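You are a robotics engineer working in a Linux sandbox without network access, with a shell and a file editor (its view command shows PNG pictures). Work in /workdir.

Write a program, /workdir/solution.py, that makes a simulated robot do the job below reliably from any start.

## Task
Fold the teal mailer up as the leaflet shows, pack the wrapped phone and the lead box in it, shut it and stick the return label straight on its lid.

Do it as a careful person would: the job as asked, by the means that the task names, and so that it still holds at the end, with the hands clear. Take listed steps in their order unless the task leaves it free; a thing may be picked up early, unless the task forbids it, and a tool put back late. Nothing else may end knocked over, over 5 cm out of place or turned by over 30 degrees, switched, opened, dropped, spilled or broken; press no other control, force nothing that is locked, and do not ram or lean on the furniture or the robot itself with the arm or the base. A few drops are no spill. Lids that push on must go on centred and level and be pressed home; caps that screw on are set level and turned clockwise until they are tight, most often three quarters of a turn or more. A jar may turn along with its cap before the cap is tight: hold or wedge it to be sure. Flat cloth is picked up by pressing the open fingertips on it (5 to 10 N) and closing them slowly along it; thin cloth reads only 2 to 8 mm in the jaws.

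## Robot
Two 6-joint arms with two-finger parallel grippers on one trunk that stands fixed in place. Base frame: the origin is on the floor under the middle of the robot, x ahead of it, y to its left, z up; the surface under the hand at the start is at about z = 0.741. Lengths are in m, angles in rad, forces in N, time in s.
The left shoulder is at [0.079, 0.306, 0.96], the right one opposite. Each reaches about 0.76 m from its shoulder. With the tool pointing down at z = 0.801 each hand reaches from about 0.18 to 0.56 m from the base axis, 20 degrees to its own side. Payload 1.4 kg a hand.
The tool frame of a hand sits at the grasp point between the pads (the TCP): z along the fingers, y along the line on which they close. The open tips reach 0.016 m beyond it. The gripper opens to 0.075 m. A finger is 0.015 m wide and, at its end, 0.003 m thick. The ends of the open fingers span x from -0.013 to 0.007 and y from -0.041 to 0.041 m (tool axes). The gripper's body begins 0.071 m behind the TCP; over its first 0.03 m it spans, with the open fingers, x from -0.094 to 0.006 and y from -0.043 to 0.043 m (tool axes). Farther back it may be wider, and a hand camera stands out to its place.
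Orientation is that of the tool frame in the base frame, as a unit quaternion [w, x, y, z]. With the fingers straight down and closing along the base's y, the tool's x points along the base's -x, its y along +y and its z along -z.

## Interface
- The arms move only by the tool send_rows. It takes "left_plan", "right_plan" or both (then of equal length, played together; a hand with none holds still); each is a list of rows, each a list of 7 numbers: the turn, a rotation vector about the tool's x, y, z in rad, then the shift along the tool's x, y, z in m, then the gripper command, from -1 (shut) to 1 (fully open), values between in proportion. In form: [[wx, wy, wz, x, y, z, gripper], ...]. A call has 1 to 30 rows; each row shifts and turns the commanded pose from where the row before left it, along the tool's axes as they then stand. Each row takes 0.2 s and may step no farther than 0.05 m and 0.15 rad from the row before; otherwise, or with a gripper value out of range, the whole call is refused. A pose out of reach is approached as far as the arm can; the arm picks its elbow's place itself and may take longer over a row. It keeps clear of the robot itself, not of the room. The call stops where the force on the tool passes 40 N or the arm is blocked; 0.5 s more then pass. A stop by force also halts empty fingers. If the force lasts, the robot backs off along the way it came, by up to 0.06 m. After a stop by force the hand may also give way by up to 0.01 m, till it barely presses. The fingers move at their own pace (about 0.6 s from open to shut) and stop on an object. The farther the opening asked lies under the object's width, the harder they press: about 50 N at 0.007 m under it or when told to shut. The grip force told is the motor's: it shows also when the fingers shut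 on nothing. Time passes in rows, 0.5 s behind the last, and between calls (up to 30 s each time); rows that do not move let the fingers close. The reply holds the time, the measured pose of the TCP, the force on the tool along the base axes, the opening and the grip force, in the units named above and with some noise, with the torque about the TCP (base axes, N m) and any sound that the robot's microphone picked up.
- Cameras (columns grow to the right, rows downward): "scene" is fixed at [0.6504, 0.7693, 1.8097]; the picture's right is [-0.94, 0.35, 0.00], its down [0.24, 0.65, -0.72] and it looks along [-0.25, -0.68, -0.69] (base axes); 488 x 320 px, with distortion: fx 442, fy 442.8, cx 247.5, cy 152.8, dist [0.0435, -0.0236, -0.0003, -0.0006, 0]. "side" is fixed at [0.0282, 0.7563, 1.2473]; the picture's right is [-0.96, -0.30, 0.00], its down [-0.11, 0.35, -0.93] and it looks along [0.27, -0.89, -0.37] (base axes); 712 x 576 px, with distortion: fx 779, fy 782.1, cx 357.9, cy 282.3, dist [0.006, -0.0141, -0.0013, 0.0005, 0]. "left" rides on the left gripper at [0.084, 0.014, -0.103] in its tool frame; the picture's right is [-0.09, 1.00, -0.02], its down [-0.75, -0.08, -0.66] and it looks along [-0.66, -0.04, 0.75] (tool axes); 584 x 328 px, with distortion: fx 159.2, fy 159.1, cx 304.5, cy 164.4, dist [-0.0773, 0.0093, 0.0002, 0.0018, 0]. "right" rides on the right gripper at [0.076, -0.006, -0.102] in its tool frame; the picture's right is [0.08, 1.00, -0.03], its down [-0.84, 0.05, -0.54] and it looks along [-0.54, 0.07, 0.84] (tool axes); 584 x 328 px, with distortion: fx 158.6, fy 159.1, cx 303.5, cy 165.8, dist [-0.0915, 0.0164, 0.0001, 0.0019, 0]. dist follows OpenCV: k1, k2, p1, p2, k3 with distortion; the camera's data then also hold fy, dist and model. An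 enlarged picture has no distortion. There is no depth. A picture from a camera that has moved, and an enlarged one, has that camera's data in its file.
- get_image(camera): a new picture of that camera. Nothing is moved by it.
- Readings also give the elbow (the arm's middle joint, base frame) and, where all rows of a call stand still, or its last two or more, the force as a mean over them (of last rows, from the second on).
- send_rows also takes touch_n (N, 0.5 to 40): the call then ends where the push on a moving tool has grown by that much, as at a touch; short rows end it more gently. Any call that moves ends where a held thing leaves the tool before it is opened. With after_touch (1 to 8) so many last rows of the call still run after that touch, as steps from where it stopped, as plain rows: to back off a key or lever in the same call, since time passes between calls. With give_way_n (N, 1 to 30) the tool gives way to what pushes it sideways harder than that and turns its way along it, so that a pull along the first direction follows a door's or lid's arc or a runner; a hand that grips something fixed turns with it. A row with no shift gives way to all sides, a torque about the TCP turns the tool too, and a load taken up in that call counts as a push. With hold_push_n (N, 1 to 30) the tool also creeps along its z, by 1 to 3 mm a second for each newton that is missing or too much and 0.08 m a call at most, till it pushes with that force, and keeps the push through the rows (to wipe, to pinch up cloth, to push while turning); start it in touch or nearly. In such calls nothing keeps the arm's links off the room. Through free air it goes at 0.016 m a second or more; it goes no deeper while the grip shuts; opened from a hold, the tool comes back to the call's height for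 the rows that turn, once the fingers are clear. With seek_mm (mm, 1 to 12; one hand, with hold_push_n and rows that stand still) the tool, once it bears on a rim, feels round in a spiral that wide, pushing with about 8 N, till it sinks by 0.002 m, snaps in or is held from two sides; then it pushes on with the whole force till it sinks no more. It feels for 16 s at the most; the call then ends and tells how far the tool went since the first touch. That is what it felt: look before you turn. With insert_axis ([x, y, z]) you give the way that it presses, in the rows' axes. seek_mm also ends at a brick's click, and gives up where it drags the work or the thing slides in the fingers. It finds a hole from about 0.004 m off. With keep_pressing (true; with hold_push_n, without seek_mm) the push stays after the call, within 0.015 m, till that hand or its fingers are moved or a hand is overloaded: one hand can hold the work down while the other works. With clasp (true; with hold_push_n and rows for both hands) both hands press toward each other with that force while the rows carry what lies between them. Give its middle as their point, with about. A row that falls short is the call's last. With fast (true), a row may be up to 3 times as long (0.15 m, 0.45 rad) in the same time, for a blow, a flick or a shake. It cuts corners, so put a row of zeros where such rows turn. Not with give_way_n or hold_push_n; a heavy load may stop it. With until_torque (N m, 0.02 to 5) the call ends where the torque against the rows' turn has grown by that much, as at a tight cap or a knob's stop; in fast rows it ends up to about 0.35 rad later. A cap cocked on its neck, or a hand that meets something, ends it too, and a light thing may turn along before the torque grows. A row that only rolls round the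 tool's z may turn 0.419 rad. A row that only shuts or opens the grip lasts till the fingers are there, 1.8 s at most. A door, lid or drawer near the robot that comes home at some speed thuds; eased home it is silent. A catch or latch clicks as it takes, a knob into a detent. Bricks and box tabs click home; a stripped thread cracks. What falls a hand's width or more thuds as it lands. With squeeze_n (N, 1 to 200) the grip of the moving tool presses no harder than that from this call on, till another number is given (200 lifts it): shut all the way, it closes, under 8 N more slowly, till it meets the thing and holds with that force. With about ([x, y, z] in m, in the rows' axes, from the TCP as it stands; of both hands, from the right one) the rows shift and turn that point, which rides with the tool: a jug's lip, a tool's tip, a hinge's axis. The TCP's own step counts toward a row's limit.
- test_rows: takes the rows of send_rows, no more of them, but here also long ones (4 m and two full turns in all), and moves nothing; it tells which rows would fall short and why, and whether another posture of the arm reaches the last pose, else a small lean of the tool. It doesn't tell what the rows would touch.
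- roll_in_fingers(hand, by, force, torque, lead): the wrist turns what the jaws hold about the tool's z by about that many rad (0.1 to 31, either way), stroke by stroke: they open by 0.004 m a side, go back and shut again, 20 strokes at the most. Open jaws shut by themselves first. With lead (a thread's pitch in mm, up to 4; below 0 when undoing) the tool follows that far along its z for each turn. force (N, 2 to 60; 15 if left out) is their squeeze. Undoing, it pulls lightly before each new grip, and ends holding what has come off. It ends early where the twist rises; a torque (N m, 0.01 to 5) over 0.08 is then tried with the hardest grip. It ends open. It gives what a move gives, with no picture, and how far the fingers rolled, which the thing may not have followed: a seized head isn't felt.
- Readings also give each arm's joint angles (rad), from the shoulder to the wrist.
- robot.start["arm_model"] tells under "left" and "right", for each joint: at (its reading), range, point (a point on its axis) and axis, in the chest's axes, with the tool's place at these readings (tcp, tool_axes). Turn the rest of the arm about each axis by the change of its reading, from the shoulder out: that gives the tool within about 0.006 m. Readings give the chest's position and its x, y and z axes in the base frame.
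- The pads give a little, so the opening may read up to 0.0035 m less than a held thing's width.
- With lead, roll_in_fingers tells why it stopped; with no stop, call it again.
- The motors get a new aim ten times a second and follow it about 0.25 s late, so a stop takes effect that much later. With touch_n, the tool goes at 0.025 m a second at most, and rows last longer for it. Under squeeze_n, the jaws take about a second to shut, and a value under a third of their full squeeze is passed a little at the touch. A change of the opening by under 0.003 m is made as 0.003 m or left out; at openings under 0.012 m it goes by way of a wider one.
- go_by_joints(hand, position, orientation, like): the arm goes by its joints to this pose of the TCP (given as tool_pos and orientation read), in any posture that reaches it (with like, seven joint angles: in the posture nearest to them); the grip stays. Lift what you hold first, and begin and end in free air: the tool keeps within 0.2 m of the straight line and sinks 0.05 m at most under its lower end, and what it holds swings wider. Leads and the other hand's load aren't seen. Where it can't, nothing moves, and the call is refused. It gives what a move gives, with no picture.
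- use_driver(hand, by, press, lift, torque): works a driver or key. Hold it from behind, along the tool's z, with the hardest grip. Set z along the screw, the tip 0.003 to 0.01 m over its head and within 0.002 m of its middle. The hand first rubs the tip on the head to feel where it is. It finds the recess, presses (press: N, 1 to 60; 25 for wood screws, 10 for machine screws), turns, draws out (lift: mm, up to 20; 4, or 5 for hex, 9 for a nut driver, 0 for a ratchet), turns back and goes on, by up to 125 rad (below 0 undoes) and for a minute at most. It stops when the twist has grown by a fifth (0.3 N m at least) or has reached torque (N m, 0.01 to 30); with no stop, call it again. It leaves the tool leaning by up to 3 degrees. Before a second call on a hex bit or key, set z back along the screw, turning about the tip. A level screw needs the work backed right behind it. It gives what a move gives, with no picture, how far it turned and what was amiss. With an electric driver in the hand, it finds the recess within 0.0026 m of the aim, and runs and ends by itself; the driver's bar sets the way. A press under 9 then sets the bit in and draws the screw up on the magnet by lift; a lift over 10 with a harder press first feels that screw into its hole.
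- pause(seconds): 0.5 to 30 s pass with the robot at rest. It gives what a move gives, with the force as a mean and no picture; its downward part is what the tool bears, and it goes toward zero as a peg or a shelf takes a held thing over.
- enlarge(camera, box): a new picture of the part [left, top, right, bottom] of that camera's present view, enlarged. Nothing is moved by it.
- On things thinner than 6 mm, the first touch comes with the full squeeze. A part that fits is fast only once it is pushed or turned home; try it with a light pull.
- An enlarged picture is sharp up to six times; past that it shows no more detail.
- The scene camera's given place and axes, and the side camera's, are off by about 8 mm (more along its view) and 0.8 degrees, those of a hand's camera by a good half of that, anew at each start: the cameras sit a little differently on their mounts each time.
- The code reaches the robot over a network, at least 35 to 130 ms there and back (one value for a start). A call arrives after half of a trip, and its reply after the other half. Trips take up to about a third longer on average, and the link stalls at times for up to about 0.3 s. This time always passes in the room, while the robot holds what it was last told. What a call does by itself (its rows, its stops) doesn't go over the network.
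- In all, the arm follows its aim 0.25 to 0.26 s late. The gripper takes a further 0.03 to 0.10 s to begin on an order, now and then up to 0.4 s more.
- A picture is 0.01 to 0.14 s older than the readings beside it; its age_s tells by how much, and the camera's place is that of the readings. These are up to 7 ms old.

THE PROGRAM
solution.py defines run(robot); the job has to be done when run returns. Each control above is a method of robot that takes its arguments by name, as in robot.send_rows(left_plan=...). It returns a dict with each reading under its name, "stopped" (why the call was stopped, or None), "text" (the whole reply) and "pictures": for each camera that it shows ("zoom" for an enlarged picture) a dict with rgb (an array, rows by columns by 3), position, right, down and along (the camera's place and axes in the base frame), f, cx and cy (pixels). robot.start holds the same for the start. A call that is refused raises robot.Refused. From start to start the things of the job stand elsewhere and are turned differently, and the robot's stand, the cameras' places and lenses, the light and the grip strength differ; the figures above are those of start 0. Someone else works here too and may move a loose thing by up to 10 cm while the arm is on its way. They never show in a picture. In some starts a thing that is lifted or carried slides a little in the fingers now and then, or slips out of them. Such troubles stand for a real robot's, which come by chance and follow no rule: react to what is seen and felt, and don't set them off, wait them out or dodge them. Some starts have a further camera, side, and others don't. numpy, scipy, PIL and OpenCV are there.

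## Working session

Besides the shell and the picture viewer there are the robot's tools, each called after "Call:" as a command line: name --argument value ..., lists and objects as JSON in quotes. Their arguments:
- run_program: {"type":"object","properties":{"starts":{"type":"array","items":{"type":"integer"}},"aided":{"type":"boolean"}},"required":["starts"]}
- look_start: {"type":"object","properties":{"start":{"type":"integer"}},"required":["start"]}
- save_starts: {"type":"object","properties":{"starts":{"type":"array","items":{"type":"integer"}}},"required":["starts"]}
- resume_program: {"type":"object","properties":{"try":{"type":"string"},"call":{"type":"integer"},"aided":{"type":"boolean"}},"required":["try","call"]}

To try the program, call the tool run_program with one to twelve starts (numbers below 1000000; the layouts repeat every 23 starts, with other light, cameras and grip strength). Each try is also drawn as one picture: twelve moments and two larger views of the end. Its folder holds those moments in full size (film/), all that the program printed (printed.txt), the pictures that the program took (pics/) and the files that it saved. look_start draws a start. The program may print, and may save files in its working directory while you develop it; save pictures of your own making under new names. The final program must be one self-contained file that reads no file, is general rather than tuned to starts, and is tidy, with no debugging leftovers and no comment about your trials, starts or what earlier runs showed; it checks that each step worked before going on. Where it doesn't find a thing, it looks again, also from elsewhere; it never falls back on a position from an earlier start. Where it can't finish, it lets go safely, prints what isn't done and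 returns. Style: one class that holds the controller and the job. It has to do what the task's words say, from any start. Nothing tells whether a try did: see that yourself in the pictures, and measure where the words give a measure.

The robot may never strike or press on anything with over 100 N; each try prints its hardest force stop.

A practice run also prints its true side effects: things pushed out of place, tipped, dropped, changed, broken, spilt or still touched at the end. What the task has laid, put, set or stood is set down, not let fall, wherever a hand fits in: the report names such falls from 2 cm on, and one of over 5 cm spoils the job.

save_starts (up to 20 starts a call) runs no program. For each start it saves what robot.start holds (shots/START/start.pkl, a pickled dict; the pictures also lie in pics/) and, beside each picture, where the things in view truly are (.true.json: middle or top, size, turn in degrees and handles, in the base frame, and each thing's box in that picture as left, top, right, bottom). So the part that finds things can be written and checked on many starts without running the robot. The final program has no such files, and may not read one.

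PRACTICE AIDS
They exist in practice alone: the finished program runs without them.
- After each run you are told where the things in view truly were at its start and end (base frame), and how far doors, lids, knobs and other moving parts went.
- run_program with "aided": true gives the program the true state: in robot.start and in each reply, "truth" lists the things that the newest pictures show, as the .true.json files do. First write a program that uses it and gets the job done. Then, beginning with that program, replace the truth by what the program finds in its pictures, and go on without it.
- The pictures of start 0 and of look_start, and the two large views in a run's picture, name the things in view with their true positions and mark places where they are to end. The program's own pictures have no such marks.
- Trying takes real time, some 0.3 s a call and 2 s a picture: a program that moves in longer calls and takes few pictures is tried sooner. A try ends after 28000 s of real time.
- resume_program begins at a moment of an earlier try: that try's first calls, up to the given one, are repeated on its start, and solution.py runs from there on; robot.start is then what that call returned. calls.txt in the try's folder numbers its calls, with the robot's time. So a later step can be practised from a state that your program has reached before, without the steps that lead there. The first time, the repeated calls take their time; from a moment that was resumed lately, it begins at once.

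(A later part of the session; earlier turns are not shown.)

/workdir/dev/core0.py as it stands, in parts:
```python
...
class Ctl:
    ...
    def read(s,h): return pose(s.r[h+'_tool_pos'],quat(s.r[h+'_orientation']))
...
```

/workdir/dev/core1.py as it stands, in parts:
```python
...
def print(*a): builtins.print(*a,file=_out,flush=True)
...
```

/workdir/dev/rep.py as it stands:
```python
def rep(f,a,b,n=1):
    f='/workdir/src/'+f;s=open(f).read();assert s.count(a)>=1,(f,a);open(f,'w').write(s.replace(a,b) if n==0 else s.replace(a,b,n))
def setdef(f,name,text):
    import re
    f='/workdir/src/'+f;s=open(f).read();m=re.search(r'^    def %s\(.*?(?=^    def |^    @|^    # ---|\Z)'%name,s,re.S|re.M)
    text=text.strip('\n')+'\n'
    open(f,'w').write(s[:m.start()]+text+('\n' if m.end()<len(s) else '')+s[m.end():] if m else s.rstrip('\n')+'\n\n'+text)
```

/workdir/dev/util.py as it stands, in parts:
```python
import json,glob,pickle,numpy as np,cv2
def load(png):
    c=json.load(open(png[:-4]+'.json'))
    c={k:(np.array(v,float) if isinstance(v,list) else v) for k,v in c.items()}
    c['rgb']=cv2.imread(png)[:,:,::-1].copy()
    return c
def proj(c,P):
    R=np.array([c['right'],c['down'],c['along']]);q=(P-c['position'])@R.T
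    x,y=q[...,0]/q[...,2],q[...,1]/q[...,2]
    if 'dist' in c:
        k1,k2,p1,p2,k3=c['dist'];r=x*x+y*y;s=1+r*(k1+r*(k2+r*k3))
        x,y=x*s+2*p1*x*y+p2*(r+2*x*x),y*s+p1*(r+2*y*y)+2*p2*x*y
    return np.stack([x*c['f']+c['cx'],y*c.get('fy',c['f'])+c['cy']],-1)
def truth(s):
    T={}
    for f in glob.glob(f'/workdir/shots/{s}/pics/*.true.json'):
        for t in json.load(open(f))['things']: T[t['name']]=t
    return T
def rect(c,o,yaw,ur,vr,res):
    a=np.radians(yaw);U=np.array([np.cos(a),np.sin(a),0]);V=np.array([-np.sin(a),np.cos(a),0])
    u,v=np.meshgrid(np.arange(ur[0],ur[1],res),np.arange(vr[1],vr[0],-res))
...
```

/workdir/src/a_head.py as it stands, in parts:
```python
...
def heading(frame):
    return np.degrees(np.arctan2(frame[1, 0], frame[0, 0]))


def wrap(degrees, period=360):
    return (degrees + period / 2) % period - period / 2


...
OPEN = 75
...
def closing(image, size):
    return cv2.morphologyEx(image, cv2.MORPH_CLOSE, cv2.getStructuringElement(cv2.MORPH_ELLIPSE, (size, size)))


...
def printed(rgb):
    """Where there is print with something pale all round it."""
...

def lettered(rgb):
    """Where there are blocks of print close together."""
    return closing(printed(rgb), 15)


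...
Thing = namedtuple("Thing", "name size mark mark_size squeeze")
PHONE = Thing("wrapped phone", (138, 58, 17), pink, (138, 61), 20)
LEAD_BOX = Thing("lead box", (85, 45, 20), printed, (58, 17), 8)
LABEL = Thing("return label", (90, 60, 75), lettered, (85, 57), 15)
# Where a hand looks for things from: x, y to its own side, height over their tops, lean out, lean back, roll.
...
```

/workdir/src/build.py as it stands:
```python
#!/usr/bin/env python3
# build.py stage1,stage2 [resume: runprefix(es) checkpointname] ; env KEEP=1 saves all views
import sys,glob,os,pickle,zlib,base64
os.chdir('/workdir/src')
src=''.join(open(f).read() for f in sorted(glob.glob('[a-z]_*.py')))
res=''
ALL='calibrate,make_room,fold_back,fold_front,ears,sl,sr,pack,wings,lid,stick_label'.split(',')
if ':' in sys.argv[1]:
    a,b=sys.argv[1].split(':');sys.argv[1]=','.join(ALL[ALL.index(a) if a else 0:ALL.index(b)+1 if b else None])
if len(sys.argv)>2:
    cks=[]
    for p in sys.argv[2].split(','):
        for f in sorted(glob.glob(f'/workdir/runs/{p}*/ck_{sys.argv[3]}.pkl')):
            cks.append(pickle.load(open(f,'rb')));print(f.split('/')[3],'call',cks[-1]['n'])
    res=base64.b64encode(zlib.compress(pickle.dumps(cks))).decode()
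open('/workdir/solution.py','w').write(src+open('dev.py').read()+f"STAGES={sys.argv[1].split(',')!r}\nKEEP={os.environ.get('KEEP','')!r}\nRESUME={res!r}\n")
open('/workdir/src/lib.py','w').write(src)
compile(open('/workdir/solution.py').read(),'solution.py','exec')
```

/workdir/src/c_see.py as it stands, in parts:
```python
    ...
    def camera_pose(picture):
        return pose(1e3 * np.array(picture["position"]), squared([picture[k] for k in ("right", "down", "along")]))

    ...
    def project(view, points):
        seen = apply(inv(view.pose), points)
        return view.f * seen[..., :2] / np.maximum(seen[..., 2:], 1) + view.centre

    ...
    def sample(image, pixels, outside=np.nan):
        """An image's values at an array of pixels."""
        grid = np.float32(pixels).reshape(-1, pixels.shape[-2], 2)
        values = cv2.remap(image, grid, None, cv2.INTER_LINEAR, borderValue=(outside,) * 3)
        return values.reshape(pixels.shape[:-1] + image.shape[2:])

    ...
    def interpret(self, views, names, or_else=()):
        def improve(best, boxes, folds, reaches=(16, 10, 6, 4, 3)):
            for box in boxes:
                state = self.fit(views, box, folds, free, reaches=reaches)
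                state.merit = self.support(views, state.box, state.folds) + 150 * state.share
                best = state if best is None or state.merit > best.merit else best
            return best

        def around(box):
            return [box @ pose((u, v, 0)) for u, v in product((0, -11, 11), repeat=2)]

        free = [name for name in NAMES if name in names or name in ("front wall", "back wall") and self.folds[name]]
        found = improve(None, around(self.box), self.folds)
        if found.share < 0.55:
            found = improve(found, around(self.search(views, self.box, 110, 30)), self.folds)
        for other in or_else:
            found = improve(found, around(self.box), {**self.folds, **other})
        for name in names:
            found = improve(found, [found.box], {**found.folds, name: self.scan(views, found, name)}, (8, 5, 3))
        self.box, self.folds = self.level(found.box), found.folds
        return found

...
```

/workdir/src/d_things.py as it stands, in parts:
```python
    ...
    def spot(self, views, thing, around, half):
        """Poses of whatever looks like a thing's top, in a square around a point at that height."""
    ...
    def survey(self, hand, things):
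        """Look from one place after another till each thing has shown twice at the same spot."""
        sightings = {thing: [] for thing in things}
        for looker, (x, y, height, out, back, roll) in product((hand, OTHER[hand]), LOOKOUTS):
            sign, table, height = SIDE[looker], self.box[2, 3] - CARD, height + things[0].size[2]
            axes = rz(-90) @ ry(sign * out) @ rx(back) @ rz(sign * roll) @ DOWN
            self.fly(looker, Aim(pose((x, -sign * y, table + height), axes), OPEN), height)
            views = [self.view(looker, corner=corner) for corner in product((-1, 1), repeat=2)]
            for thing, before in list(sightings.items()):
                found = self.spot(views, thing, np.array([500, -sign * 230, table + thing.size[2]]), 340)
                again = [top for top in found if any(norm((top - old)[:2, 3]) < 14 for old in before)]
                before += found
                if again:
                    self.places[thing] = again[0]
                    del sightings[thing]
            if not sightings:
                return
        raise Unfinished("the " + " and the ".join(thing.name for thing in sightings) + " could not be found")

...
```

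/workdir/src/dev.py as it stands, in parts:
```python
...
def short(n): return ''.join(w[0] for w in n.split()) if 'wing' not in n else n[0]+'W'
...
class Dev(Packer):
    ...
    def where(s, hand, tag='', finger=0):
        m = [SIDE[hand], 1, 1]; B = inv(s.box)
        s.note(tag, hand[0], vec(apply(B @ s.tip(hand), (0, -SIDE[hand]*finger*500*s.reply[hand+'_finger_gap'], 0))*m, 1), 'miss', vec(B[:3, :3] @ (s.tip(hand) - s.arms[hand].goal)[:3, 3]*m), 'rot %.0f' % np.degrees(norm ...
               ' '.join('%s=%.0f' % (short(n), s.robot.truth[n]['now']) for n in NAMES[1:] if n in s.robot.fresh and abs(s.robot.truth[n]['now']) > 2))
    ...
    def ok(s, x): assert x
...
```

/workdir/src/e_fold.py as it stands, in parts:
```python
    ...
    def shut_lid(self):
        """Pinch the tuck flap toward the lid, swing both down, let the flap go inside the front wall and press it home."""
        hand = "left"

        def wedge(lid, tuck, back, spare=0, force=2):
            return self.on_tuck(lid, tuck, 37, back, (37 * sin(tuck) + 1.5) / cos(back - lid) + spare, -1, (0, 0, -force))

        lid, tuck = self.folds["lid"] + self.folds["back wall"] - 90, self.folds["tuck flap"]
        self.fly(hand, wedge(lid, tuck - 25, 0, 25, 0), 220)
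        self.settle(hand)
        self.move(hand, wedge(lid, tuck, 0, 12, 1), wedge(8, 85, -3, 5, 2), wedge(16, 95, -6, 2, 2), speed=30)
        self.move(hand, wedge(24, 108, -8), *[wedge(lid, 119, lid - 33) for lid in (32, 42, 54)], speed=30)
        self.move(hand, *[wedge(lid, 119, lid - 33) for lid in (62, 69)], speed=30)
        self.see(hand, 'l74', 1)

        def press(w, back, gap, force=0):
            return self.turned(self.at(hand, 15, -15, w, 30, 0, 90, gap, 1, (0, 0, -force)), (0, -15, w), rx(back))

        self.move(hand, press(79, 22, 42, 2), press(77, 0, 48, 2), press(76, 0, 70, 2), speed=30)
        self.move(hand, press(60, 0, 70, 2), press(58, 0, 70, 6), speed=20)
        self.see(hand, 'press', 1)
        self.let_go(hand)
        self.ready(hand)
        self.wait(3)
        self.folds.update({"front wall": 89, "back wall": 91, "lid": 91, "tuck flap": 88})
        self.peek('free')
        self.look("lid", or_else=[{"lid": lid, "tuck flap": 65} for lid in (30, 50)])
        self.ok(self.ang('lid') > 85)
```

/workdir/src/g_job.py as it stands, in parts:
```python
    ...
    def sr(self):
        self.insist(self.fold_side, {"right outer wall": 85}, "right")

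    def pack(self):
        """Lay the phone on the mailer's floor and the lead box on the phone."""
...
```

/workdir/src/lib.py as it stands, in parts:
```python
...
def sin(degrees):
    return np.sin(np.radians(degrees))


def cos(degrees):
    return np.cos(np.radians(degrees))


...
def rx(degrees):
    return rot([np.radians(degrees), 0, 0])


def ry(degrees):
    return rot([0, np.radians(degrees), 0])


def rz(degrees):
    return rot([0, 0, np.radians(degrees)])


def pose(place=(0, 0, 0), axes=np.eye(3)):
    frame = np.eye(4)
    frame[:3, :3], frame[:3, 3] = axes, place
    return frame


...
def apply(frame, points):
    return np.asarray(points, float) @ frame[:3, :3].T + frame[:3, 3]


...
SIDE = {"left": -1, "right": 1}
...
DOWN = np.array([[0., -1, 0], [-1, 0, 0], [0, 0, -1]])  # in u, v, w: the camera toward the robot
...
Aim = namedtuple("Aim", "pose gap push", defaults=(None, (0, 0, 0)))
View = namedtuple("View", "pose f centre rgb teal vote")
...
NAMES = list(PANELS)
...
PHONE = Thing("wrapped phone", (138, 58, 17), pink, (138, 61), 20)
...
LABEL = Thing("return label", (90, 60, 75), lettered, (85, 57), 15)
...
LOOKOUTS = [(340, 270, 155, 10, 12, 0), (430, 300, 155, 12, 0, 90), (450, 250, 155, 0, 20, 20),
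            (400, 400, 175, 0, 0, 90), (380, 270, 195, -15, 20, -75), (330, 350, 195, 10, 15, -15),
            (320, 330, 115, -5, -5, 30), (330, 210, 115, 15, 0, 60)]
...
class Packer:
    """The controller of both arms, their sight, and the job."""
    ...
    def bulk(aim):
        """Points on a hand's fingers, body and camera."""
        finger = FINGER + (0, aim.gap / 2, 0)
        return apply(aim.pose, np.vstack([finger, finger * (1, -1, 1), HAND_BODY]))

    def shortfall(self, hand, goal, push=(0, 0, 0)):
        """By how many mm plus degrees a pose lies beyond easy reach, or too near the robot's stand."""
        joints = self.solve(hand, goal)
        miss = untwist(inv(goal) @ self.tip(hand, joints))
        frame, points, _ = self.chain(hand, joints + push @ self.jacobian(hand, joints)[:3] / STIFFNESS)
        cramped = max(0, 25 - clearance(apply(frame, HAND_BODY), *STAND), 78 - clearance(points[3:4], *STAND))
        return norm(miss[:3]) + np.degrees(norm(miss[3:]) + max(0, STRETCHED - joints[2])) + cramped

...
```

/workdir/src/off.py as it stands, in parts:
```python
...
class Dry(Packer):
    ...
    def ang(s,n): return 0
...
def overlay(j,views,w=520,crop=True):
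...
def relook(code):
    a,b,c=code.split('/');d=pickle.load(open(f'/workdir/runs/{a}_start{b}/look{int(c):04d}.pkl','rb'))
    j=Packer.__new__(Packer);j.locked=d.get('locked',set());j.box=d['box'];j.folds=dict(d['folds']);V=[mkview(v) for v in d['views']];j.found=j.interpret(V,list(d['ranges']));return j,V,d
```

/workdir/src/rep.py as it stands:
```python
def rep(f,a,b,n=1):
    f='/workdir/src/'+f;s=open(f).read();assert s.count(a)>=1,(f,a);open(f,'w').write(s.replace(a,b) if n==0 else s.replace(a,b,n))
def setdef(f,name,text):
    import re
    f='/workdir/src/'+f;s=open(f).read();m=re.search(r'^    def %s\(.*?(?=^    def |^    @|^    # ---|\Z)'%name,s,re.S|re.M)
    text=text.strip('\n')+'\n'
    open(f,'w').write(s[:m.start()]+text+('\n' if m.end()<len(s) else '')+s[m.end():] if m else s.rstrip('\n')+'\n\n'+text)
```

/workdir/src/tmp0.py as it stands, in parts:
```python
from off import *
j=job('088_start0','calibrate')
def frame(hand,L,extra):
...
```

Call:
resume_program --try "092_start5" --call 325 --aided true

```text
start 5: the program ran to its end; ended at 988 s after 268 calls; force stops 0; side effects: none; picture: runs/093_start5/film.png
truly, at the start (base frame, m): teal mailer middle [0.491, 0.044, 0.747], turned -100.0 degrees; wrapped phone middle [0.649, 0.201, 0.756], turned -59.0 degrees; teal mailer inside top [0.495, 0.043, 0.748], turned -100.0 degrees; lead box middle [0.503, 0.232, 0.758], turned 179.0 degrees; return label middle [0.56, -0.257, 0.821], turned -119.0 degrees; teal mailer right front ear middle [0.39, -0.053, 0.748], turned to -0.0 degrees (shut 90.0, open 0.0); teal mailer right inner wall middle [0.46, -0.136, 0.747], turned to -0.0 degrees (shut 90.0, open 0.0); teal mailer right wall top middle [0.465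, -0.105, 0.747], turned to -0.0 degrees (shut 90.0, open 0.0); teal mailer right outer wall middle [0.471, -0.074, 0.747], turned to -0.0 degrees (shut 90.0, open 0.0); teal mailer front wall middle [0.408, 0.058, 0.747], turned to 0.0 degrees (shut 90.0, open 0.0); teal mailer right back ear middle [0.554, -0.082, 0.747], turned to 0.0 degrees (shut 90.0, open 0.0); teal mailer back wall middle [0.575, 0.029, 0.747], turned to -0.0 degrees (shut 90.0, open 0.0); teal mailer left front ear middle [0.428, 0.169, 0.747], turned to -0.0 degrees (shut 90.0, open 0.0); label feeder middle [0.593, -0.275, 0.784], turned -119.0 degrees; teal mailer right lid wing middle [0.641, -0.088, 0.748], turned to 0.0 degrees (shut 90.0, open 0.0); teal mailer left outer wall middle [0.512, 0.162, 0.747], turned to -0.0 degrees (shut 90.0, open 0.0)
truly, at the end (base frame, m): teal mailer middle [0.461, 0.104, 0.747], turned -95.0 degrees; wrapped phone middle [0.46, 0.108, 0.757], turned -95.0 degrees; teal mailer inside top [0.465, 0.103, 0.748], turned -95.0 degrees; lead box middle [0.455, 0.11, 0.775], turned -93.0 degrees; return label middle [0.56, -0.257, 0.821], turned -119.0 degrees; teal mailer left wall top middle [0.468, 0.192, 0.805], turned to 89.1 degrees (shut 90.0, open 0.0); teal mailer right wall top middle [0.453, 0.015, 0.805], turned to 89.8 degrees (shut 90.0, open 0.0); teal mailer left front ear middle [0.437, 0.194, 0.775], turned to 89.5 degrees (shut 90.0, open 0.0); teal mailer right front ear middle [0.422, 0.018, 0.775], turned to 89.5 degrees (shut 90.0, open 0.0); teal mailer left outer wall middle [0.468, 0.194, 0.777], turned to 89.6 degrees (shut 90.0, open 0.0); teal mailer right outer wall middle [0.453, 0.013, 0.777], turned to 89.6 degrees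 (shut 90.0, open 0.0); teal mailer left inner wall middle [0.468, 0.19, 0.777], turned to 90.9 degrees (shut 90.0, open 0.0); teal mailer left lid wing middle [0.467, 0.185, 0.782], turned to 93.2 degrees (shut 90.0, open 0.0); teal mailer right lid wing middle [0.453, 0.021, 0.782], turned to 89.1 degrees (shut 90.0, open 0.0); teal mailer right inner wall middle [0.454, 0.018, 0.777], turned to 90.3 degrees (shut 90.0, open 0.0); teal mailer left back ear middle [0.499, 0.189, 0.774], turned to 89.5 degrees (shut 90.0, open 0.0)
truly, parts that move: teal mailer right front ear turns from 90 (shut) to 0 (open) degrees: -0 at the start, -21.2 to 146.3 on the way, 89.5 at the end; teal mailer right inner wall turns from 90 (shut) to 0 (open) degrees: -0 at the start, -0 to 108.1 on the way, 90.3 at the end; teal mailer right wall top turns from 90 (shut) to 0 (open) degrees: -0 at the start, -0 to 103 on the way, 89.8 at the end; teal mailer right outer wall turns from 90 (shut) to 0 (open) degrees: -0 at the start, -0.2 to 90.4 on the way, 89.6 at the end; teal mailer front wall turns from 90 (shut) to 0 (open) degrees: 0 at the start, 0 to 146.9 on the way, 89.3 at the end; teal mailer right back ear turns from 90 (shut) to 0 (open) degrees: 0 at the start, -10.2 to 151.6 on the way, 89.5 at the end; teal mailer back wall turns from 90 (shut) to 0 (open) degrees: -0 at the start, -0 to 150.9 on the way, 90.8 at the end; teal mailer left front ear turns from 90 (shut) to 0 (open) degrees: -0 at the start, -21.2 to 151.3 on the way, 89.5 at the end
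```

```bash
cd /workdir; dev/S '093*' '' zzz . 150; ls runs/092_start10/pics | sed -n '50,60p' | tr '\n' ' '; cat src/tfind.py
```

```text
# 093_start5
[334] look 263 0.61 [457. 101.] -90.9 fw=88(89) bw=66(66) lfe=78(86)
[340]  (1,-1,0) yaw -1 fw=89 bw=92 lfe=86
[340] drawn r (89.4,17.7,21.8) miss (0,-1,-8) F (-2,3,4) gap 1.7 
[353] look 535 0.62 [458. 102.] -90.6 fw=85 bw=81 lfe=78(86)
[360] set 13.0 r (88.9,9.6,12.5) miss (-0,1,-0) F (-0,1,-2) gap 13.0 fw=85 bw=82 lfe=86 rfe=86 rbe=87
[363] look 286 0.67 [458. 105.] -91.9 fw=91(92) bw=87(88) lfe=78(86) rfe=80(87)
[370] set 10.0 r (90.7,6.8,5.9) miss (2,-2,-4) F (0,1,-2) gap 12.8 fw=85 bw=85 lfe=86 lbe=86 rfe=85 rbe=87
[373] look 278 0.65 [461. 105.] -94.2 fw=86(87) bw=86(86) lfe=78(86) rfe=80(87)
[383]  (4,2,0) yaw -1 fw=87 lfe=90 low=90 lwt=79 liw=12 rfe=89
[383] bent l (43.0,-7.0,62.7) miss (-3,1,3) F (0,2,1) gap 55.1 
  !! call 390 t663 ['left_plan']  heard: click, click
[394]  (4,2,0) yaw -2 fw=87 lfe=90 low=90 lwt=89 liw=91 rfe=89
[394] down l (88.7,-16.1,10.9) miss (-2,-14,-7) F (-1,-1,19) gap 6.4 
[408] look 403 0.48 [465. 104.] -95.4 fw=86 bw=86
[413] set 9.0 l (88.9,8.9,8.8) miss (-0,-0,-0) F (-0,-3,1) gap 13.0 fw=87 bw=87 lfe=90 lbe=90 low=90 lwt=89 liw=91 rfe=85
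[416] look 277 0.65 [465. 106.] -95.5 fw=86(87) bw=86(87)
[426]  (1,-1,0) yaw -0 fw=87 rfe=90 row=90 rwt=76 riw=12
[426] bent r (43.6,-5.5,64.3) miss (-2,3,4) F (3,-2,2) gap 55.7 
  !! call 434 t722 ['right_plan']  heard: click, click
[438]  (1,0,0) yaw 1 fw=88 rfe=90 row=90 rwt=90 riw=90
[438] down r (91.6,-12.2,6.7) miss (1,-10,-11) F (-0,-2,17) gap 6.4 
[452] look 451 0.54 [463. 107.] -95.1 fw=89 bw=88
[461] grasp wrapped phone [  0.    0.  -12.    0.    3.1   0. ] 57.7
[470] things wrap (457,110) 84 err (-2,-1) 0 lead (410,418) -92 err (-6,-1) -1 retu (559,-250) 152 err (1,2) 1
[475] look 371 0.46 [460. 110.] -94.5 fw=89 bw=88
[485] grasp lead box [  0.    0.  -15.    3.1   0.    0. ] 42.3
[494] things wrap (457,110) 84 err (-2,-1) 0 lead (453,111) -96 err (-2,-2) -2 retu (559,-250) 152 err (1,2) 1
[495] astray left False [ -7.3   3.  -10.6]
[500] look 354 0.43 [461. 109.] -94.7 fw=88 bw=88
[516]  (2,1,1) yaw -1 fw=88 lW=161
[516] wing l (57.3,44.0,109.3) miss (4,3,-2) F (1,-4,-0) gap 10.7 
[527] look 422 0.50 [462. 106.] -95.1 fw=88 bw=94 l=-4 lW=94(93)
[538]  (-1,0,1) yaw 0 fw=89 rW=155
[538] wing r (62.6,41.8,105.4) miss (9,1,-6) F (4,-4,0) gap 12.8 
[549] look 449 0.52 [464. 107.] -94.5 fw=88 bw=93 l=-4 rW=87(89)
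[561]  (-1,-4,0) yaw -1 bw=88 tf=94
[561] 100 l (15.9,57.7,163.0) miss (1,0,-2) F (0,-1,9) gap 1.4 
[567] look 454 0.52 [460. 111.] -94.1 fw=89 bw=91 l=1 tf=55
[578]  (2,-1,0) yaw -1 fw=89 bw=91 l=76 tf=115
[578] l74 l (15.3,-15.0,78.4) miss (0,-6,-6) F (0,1,3) gap 39.7 
[582]  (1,-1,0) yaw -1 fw=89 bw=91 l=91 tf=88
[582] press l (17.8,-12.3,58.7) miss (3,3,0) F (1,-2,10) gap 70.2 
[590] free (1,-1,0) yaw -1
[592] look 357 0.42 [459. 111.] -93.9 err [0. 1.] 1.1 fw=89 bw=96 l=83
[592] FAILED AssertionError() [('lid', 1630), ('insist', 1570), ('shut_lid', 1468), ('ok', 1721)]
047_zoom.png 050_zoom.json 050_zoom.png 052_zoom.json 052_zoom.png 054_zoom.json 054_zoom.png 057_zoom.json 057_zoom.png 059_zoom.json 059_zoom.png from off import *
sys.path.insert(0,'../dev');from util import truth
tiles=[]
for run,s in (('030',5),('030',9),('030',19),('030',21),('023',0),('023',14)):
    j=job(f'{run}_start{s}','calibrate');T=truth(s);G=j.box[:3,3]-1e3*np.array(T['teal mailer']['centre'])
    for f in sorted(glob.glob(f'../runs/{run}_start{s}/view*.pkl'))[26:29]:
        v=mkview(pickle.load(open(f,'rb'))['view']);print(s,end=' ')
        for th in (PHONE,LEAD_BOX):
            j.dbg=[];r=j.spot(v,th,np.array([500,200,j.box[2,3]+th.size[2]]),330);t=T[th.name]
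            print(th.name[:4],None if r is None else ((r[:2,3]-G[:2]-1e3*np.array(t['centre'][:2])).round().tolist(),round(wrap(heading(r)-t['yaw'],180))),[np.int32(d[1]).tolist() for d in j.dbg][:4],end=' ')
        print()
```

```bash
cd /workdir; dev/T <<'E'
j,V,d=relook('093/5/592');print({short(n):round(j.folds[n]) for n in NAMES[1:5]},j.found.share)
a=overlay(j,V,520);b=cv2.imread(sorted(glob.glob('/workdir/runs/093_start5/s0*.png'))[-1]);b=cv2.resize(b,(450,364))
cv2.imwrite('/workdir/view/a.png',np.hstack([a,b]))
E
```

```text
{'fw': 89, 'bw': 96, 'l': 83, 'tf': 88} 0.4222488038277512
```

View /workdir/view/a.png

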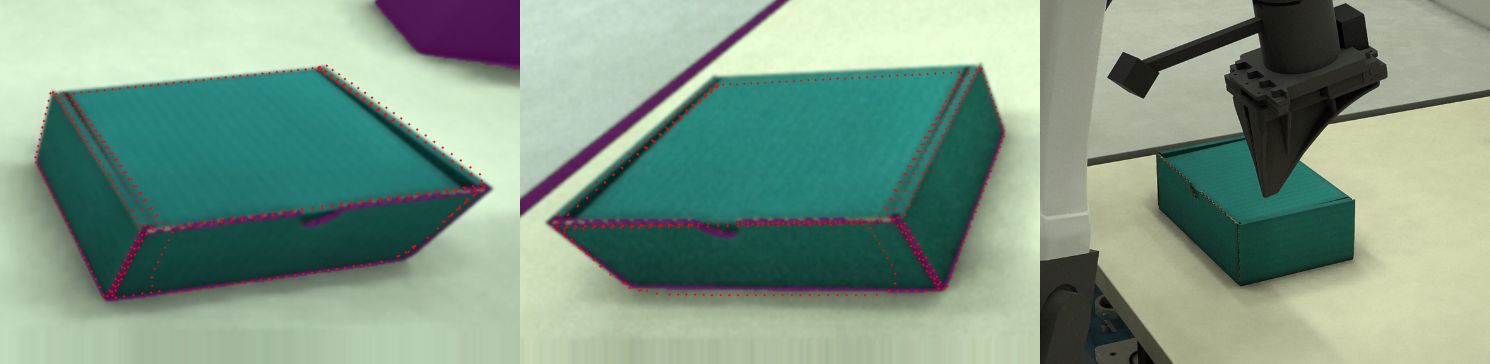

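```bash
cd /workdir/src; python3 - <<'E'
from rep import *
rep('c_see.py','''        free = [name for name in NAMES if name in names or name in ("front wall", "back wall") and self.folds[name]]
''','''        loose = ("front wall", "back wall") if self.folds["right outer wall"] < 85 else ()
        free = [name for name in NAMES if name in names or name in loose and self.folds[name]]
''')
rep('g_job.py','''{"right outer wall": 85}, "right")
''','''{"right outer wall": 85}, "right")
        self.folds.update({"front wall": 89, "back wall": 90})
''')
rep('e_fold.py','{"front wall": 89, "back wall": 91, "lid": 91, "tuck flap": 88}','{"lid": 91, "tuck flap": 88}')
rep('e_fold.py',"""
        self.ok(self.ang('lid') > 85)""",'')
open('off.py','a').write('''
import json
def pics(run):
    R=[]
    for f in sorted(glob.glob(f'/workdir/runs/{run}/pics/*_zoom.json'),key=lambda f:int(f.split('/')[-1].split('_')[0])):
        c=json.load(open(f));c['n']=int(f.split('/')[-1].split('_')[0]);c['file']=f[:-4]+'png';R.append(c)
    return R
def picview(c):
    rgb=cv2.GaussianBlur(cv2.imread(c['file'])[...,::-1].astype(np.float32),(0,0),.7)
    return View(Packer.camera_pose(c),c['f'],np.array([c['cx'],c['cy']]),rgb,None,None)
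def surveys(run):
    P=pics(run);R=[];k=0
    while k<len(P)-3:
        if all(P[k+i]['n']==P[k]['n']+i and norm(np.subtract(P[k+i]['position'],P[k]['position']))<.002 for i in range(4)): R.append(P[k:k+4]);k+=4
        else: k+=1
    return R
def ortho(views,around,half):
    steps=np.arange(-half,half+1.);grid=np.dstack([*np.meshgrid(steps,steps),np.zeros((len(steps),)*2)])+around
    return cv2.GaussianBlur(np.max([Packer.sample(v.rgb,Packer.project(v,grid),0) for v in views],axis=0),(0,0),.7)
''')
E
./build.py :; cd ..; dev/T <<'E'
rows=[]
for run,th,p,sl in (('092_start10',LABEL,(481,-386,824),slice(0,7)),('092_start19',PHONE,(607,134,765),slice(-16,-9))):
    S=surveys(run);print(len(S));O=[ortho([picview(c) for c in s],np.array(p),105) for s in S[sl]]
    rows+=[np.hstack([o[...,::-1] for o in O]),np.hstack([np.dstack([th.mark(o)*200+30]*3) for o in O])]
cv2.imwrite('/workdir/view/a.png',np.vstack(rows))
E
```

```text
16
17[ WARN:0@0.875] global loadsave.cpp:1063 imwrite_ Unsupported depth image for selected encoder is fallbacked to CV_8U.
```

View /workdir/view/a.png

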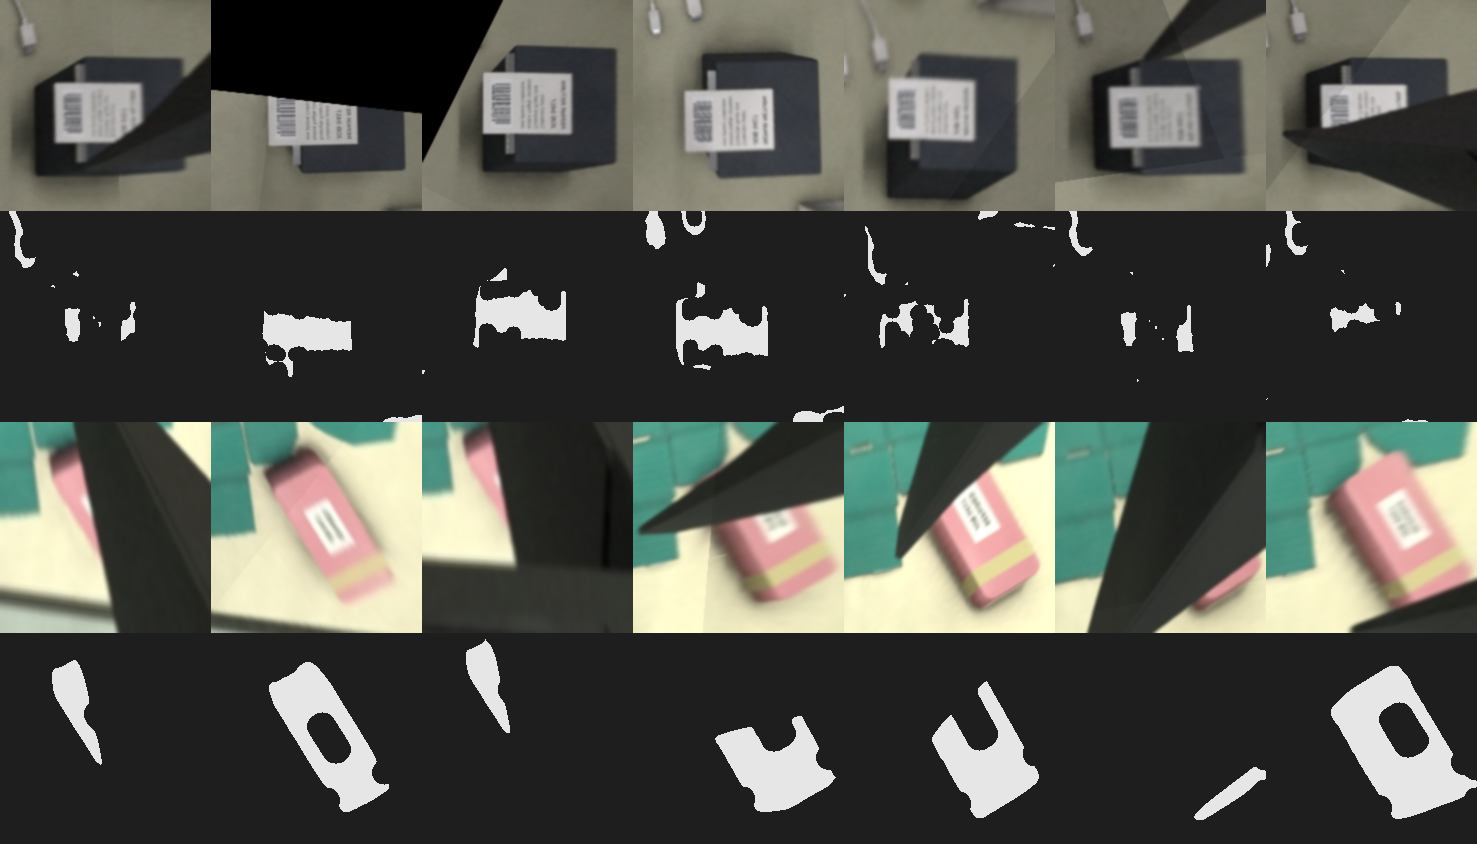

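```bash
cd /workdir; dev/T <<'E'
Ls=pickle.load(open('../dev/layouts.pkl','rb'));print(type(Ls),list(Ls)[:2] if isinstance(Ls,dict) else '',str(Ls[0])[:300])
E
```

```text
<class 'dict'> [0, 1] {'teal mailer': {'name': 'teal mailer', 'centre': [0.268, -0.105, 0.742], 'size': [0.181, 0.112, 0.002], 'yaw': -62.0, 'tilt': 0, 'foot_top_z': [0.741, 0.743], 'box': [25, 45, 118, 143]}, 'wrapped phone': {'name': 'wrapped phone', 'centre': [0.499, 0.028, 0.751], 'size': [0.138, 0.058, 0.017], 'yaw'
```

```bash
cd /workdir; dev/T <<'E'
Ls=pickle.load(open('../dev/layouts.pkl','rb'))
j=job('088_start0','calibrate');rng=np.random.default_rng(0);Z=j.box[2,3]
def places(names,z): 
    P=np.array([L[n]['centre'] for L in Ls.values() for n in names if n in L])*1e3;P=np.vstack([P,P+rng.normal(0,35,P.shape)]);P[:,2]=z;return P
PT=places(('wrapped phone','lead box'),Z+17);PL=places(('return label',),Z+75);print(PT[:len(PT)//2].min(0),PT[:len(PT)//2].max(0))
def frame(hand,L,extra):
    x,y,h,out,back,roll=L;s=SIDE[hand]
    return pose((x,-s*y,Z+h+extra),rz(-90)@ry(s*out)@rx(back)@rz(s*roll)@DOWN)
def vis(hand,T,P,r,gap):
    a=j.arms[hand];E=T@a.mount;f,c,size=a.lens
    C=np.array([(0,0,0)]+[(r*cos(t),r*sin(t),0) for t in range(0,360,45)])
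    pts=(P[:,None]+C).reshape(-1,3);q=apply(inv(E),pts);px=f*q[:,:2]/q[:,2:]+c
    ok=(q[:,2]>0)&(px>8).all(1)&(px<size-8).all(1)
    d=pts-E[:3,3];d/=norm(d,axis=1)[:,None];ok&=d[:,2]<-.6
    for t in range(40,170,12): ok&=sdf(T,gap,E[:3,3]+t*d)['fin']>3
    return ok.reshape(len(P),-1).all(1)
for gap in (0,75):
    V=np.array([vis('left',frame('left',L,17),PT,55,gap) for L in LOOKOUTS]);print(gap,V.mean(1).round(2)*100,np.bincount(V.sum(0)))
C=[]
while len(C)<500:
    L=(rng.integers(24,52)*10,rng.integers(5,45)*10,rng.integers(14,20)*10,rng.integers(-5,5)*5,rng.integers(-5,5)*5,rng.integers(-7,8)*15)
    T=frame('left',L,17)
    if j.shortfall('left',T)<.5 and j.shortfall('right',frame('right',L,75))<6 and j.bulk(Aim(T,0))[:,0].max()<570: C.append((L,np.r_[vis('left',T,PT,55,0),vis('right',frame('right',L,75),PL,48,0)]))
n=np.zeros(len(PT)+len(PL))
for k in range(7):
    L,v=max(C,key=lambda c:(c[1]*np.where(n<2,1,.3**(n-1))).sum());C=[c for c in C if norm(np.subtract(c[0],L))>70];n+=v;print(tuple(map(int,L)),'%.2f'%v.mean(),np.bincount(n[:len(PT)].astype(int)),np.bincount(n[len(PT):].astype(int)))
print(PT[n[:len(PT)]<3])
E
```

```text
[236.   28.  759.2] [748.  365.  759.2]
0 [30. 58. 43. 32.  9. 32. 14. 32.] [18 12 14 19 15 12  2]
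75 [36. 52. 45. 22.  9. 32. 14. 29.] [18 22 14  7 12 14  5]
(320, 170, 150, -25, 0, 90) 0.78 [13 79] [18 28]
(410, 250, 180, -25, 10, 105) 0.77 [ 8 27 57] [ 1 18 27]
(290, 350, 190, -5, 10, 105) 0.72 [ 3  9 51 29] [ 1  2 16 27]
(460, 130, 190, 10, 10, -90) 0.55 [ 0  3 13 65 11] [ 1  2 16 21  6]
(400, 290, 190, -10, 20, 45) 0.58 [ 0  0  8 42 38  4] [ 0  1  5 19 18  3]
(460, 300, 150, -25, 0, 75) 0.52 [ 0  0  3 28 46 14  1] [ 0  0  1 11 17 14  3]
(310, 140, 180, 20, -5, -90) 0.64 [ 0  0  0  7 40 36  9] [ 0  0  1  6 14 12 13]
[]
```

```bash
cd /workdir/src; python3 - <<'E'
from rep import *
import re
s=open('a_head.py').read()
s=re.sub(r'LOOKOUTS = \[.*?\]\n','''LOOKOUTS = [(320, 170, 150, -25, 0, 90), (410, 250, 180, -25, 10, 105), (290, 350, 190, -5, 10, 105),
            (400, 290, 190, -10, 20, 45), (460, 300, 150, -25, 0, 75), (340, 270, 155, 10, 12, 0),
            (310, 140, 180, 20, -5, -90), (450, 130, 190, 10, 10, -90)]
''',s,flags=re.S)
s=s.replace('''def lettered(rgb):
    """Where there are blocks of print close together."""
    return closing(printed(rgb), 15)''','''def white(rgb):
    """Where it is paler than anything nearby, print aside, and something dark is not far."""
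    level = closing(rgb.min(2), 21)
    palest, darkest = cv2.dilate(level, np.ones((41, 41))), cv2.erode(level, np.ones((81, 81)))
    return cv2.morphologyEx(np.uint8((level > 0.8 * palest) & (level > 1.7 * darkest + 10)), cv2.MORPH_OPEN,
                            cv2.getStructuringElement(cv2.MORPH_ELLIPSE, (17, 17)))''')
s=s.replace('lettered, (85, 57)','white, (88, 58)').replace('pink, (138, 61)','pink, (141, 64)')
open('a_head.py','w').write(s)
rep('d_things.py','table + height), axes), OPEN), height)','table + height), axes), 0), height)')
E
./build.py :; cd ..; dev/T <<'E'
Ls=pickle.load(open('../dev/layouts.pkl','rb'));j=Packer.__new__(Packer)
for run in ('092_start10','092_start19','092_start5','092_start8','092_start12','092_start20','088_start0','088_start10','088_start12'):
    t=Ls[int(run.split('start')[1])]['return label'];p=1e3*np.array(t['centre']);out=[]
    for s in surveys(run):
        if s[0]['position'][1]>-.1: continue
        F=j.spot([picview(c) for c in s],LABEL,np.array([500,-230,p[2]]),340)
        out.append(' '.join('%.0f/%.0f'%(norm(f[:2,3]-p[:2]),wrap(heading(f)-90-t['yaw'],180)) for f in F) or '-')
    print(run,' | '.join(out))
E
```

```text
092_start10 10/2 | - | 3/2 379/1 | 18/1 | 18/4 | 13/2 | - | 511/71
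092_start19 34/2 | - | 31/1 | 181/-82 | - | 467/-55 | - | 229/80 175/-82 | - | 21/2 | -
092_start5 15/5 | 14/4 | 7/4
092_start8 22/-0 346/9 | 3/-2 | 13/-0
092_start12 - | -
092_start20 4/2 462/71 | 2/8 | 250/83 | 2/7
088_start0 4/1 | 6/1 | 10/8
088_start10 382/10 | 356/-51 488/-6 | 3/3 364/5 | 13/1 297/82 | 493/-25 127/-46 | 484/75
088_start12 - | 549/-62 | 287/-56 122/-5 | 26/1 | 303/27
```

```bash
cd /workdir; dev/T <<'E'
O=[]
for run,p,ix in (('092_start12',(534,-435,821),(0,1)),('088_start12',(534,-435,821),(0,1,2)),('092_start19',(564,-318,823),(1,3))):
    S=surveys(run);O+=[ortho([picview(c) for c in S[i]],np.array(p),100) for i in ix]
cv2.imwrite('/workdir/view/a.png',np.uint8(np.vstack([np.hstack([o[...,::-1] for o in O]),np.hstack([np.dstack([white(o)*200+30]*3) for o in O])])))
E
```

```text
(no output)
```

View /workdir/view/a.png

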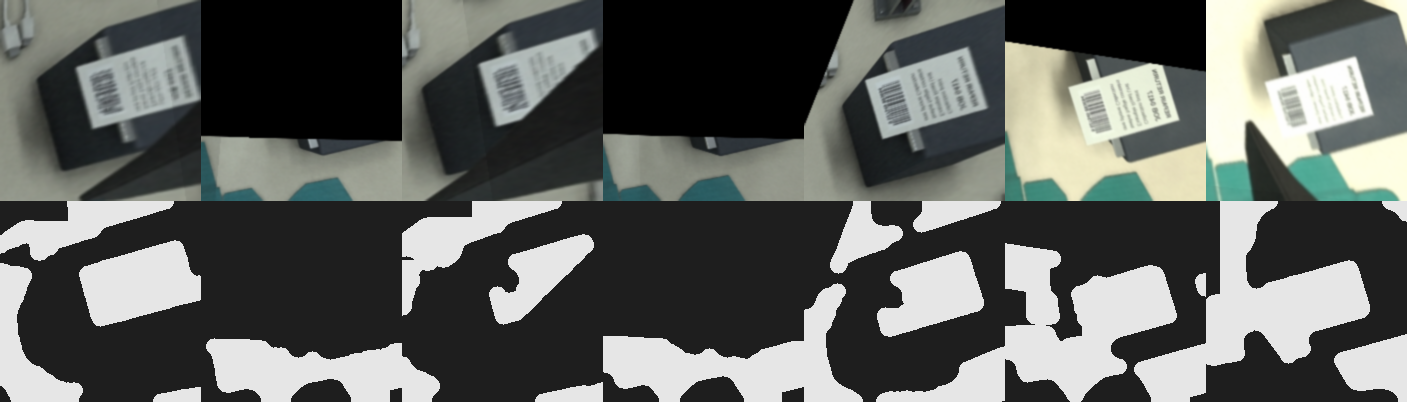

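```bash
cd /workdir/src; ls -la; wc -l *.py; cat build.py
```

```text
total 240
drwxr-xr-x 2 agent agent  4096 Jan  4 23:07 .
drwxr-xr-x 9 agent agent  4096 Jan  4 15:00 ..
-rw-r--r-- 1 agent agent 11623 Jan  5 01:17 a_head.py
-rw-r--r-- 1 agent agent 14927 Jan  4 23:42 b_ctl.py
-rwxr-xr-x 1 agent agent  1062 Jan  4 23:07 build.py
-rw-r--r-- 1 agent agent 17099 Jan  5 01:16 c_see.py
-rw-r--r-- 1 agent agent  8237 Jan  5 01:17 d_things.py
-rw-r--r-- 1 agent agent  8550 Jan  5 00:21 dev.py
-rw-r--r-- 1 agent agent 25420 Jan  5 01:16 e_fold.py
-rw-r--r-- 1 agent agent  6045 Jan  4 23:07 f_label.py
-rw-r--r-- 1 agent agent  2835 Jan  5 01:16 g_job.py
-rw-r--r-- 1 agent agent 86873 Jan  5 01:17 lib.py
-rw-r--r-- 1 agent agent  6458 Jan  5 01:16 off.py
-rw-r--r-- 1 agent agent   471 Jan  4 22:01 rep.py
-rw-r--r-- 1 agent agent   765 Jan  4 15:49 tfind.py
-rw-r--r-- 1 agent agent  1344 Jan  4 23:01 tlook.py
-rw-r--r-- 1 agent agent   390 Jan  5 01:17 tmp0.py
-rw-r--r-- 1 agent agent   687 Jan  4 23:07 x_exp.py
   292 a_head.py
   276 b_ctl.py
    18 build.py
   293 c_see.py
   138 d_things.py
   108 dev.py
   472 e_fold.py
    95 f_label.py
    68 g_job.py
  1642 lib.py
   108 off.py
     7 rep.py
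    11 tfind.py
    14 tlook.py
     5 tmp0.py
     8 x_exp.py
  3555 total
#!/usr/bin/env python3
# build.py stage1,stage2 [resume: runprefix(es) checkpointname] ; env KEEP=1 saves all views
import sys,glob,os,pickle,zlib,base64
os.chdir('/workdir/src')
src=''.join(open(f).read() for f in sorted(glob.glob('[a-z]_*.py')))
res=''
ALL='calibrate,make_room,fold_back,fold_front,ears,sl,sr,pack,wings,lid,stick_label'.split(',')
if ':' in sys.argv[1]:
    a,b=sys.argv[1].split(':');sys.argv[1]=','.join(ALL[ALL.index(a) if a else 0:ALL.index(b)+1 if b else None])
if len(sys.argv)>2:
    cks=[]
    for p in sys.argv[2].split(','):
        for f in sorted(glob.glob(f'/workdir/runs/{p}*/ck_{sys.argv[3]}.pkl')):
            cks.append(pickle.load(open(f,'rb')));print(f.split('/')[3],'call',cks[-1]['n'])
    res=base64.b64encode(zlib.compress(pickle.dumps(cks))).decode()
open('/workdir/solution.py','w').write(src+open('dev.py').read()+f"STAGES={sys.argv[1].split(',')!r}\nKEEP={os.environ.get('KEEP','')!r}\nRESUME={res!r}\n")
open('/workdir/src/lib.py','w').write(src)
compile(open('/workdir/solution.py').read(),'solution.py','exec')
```

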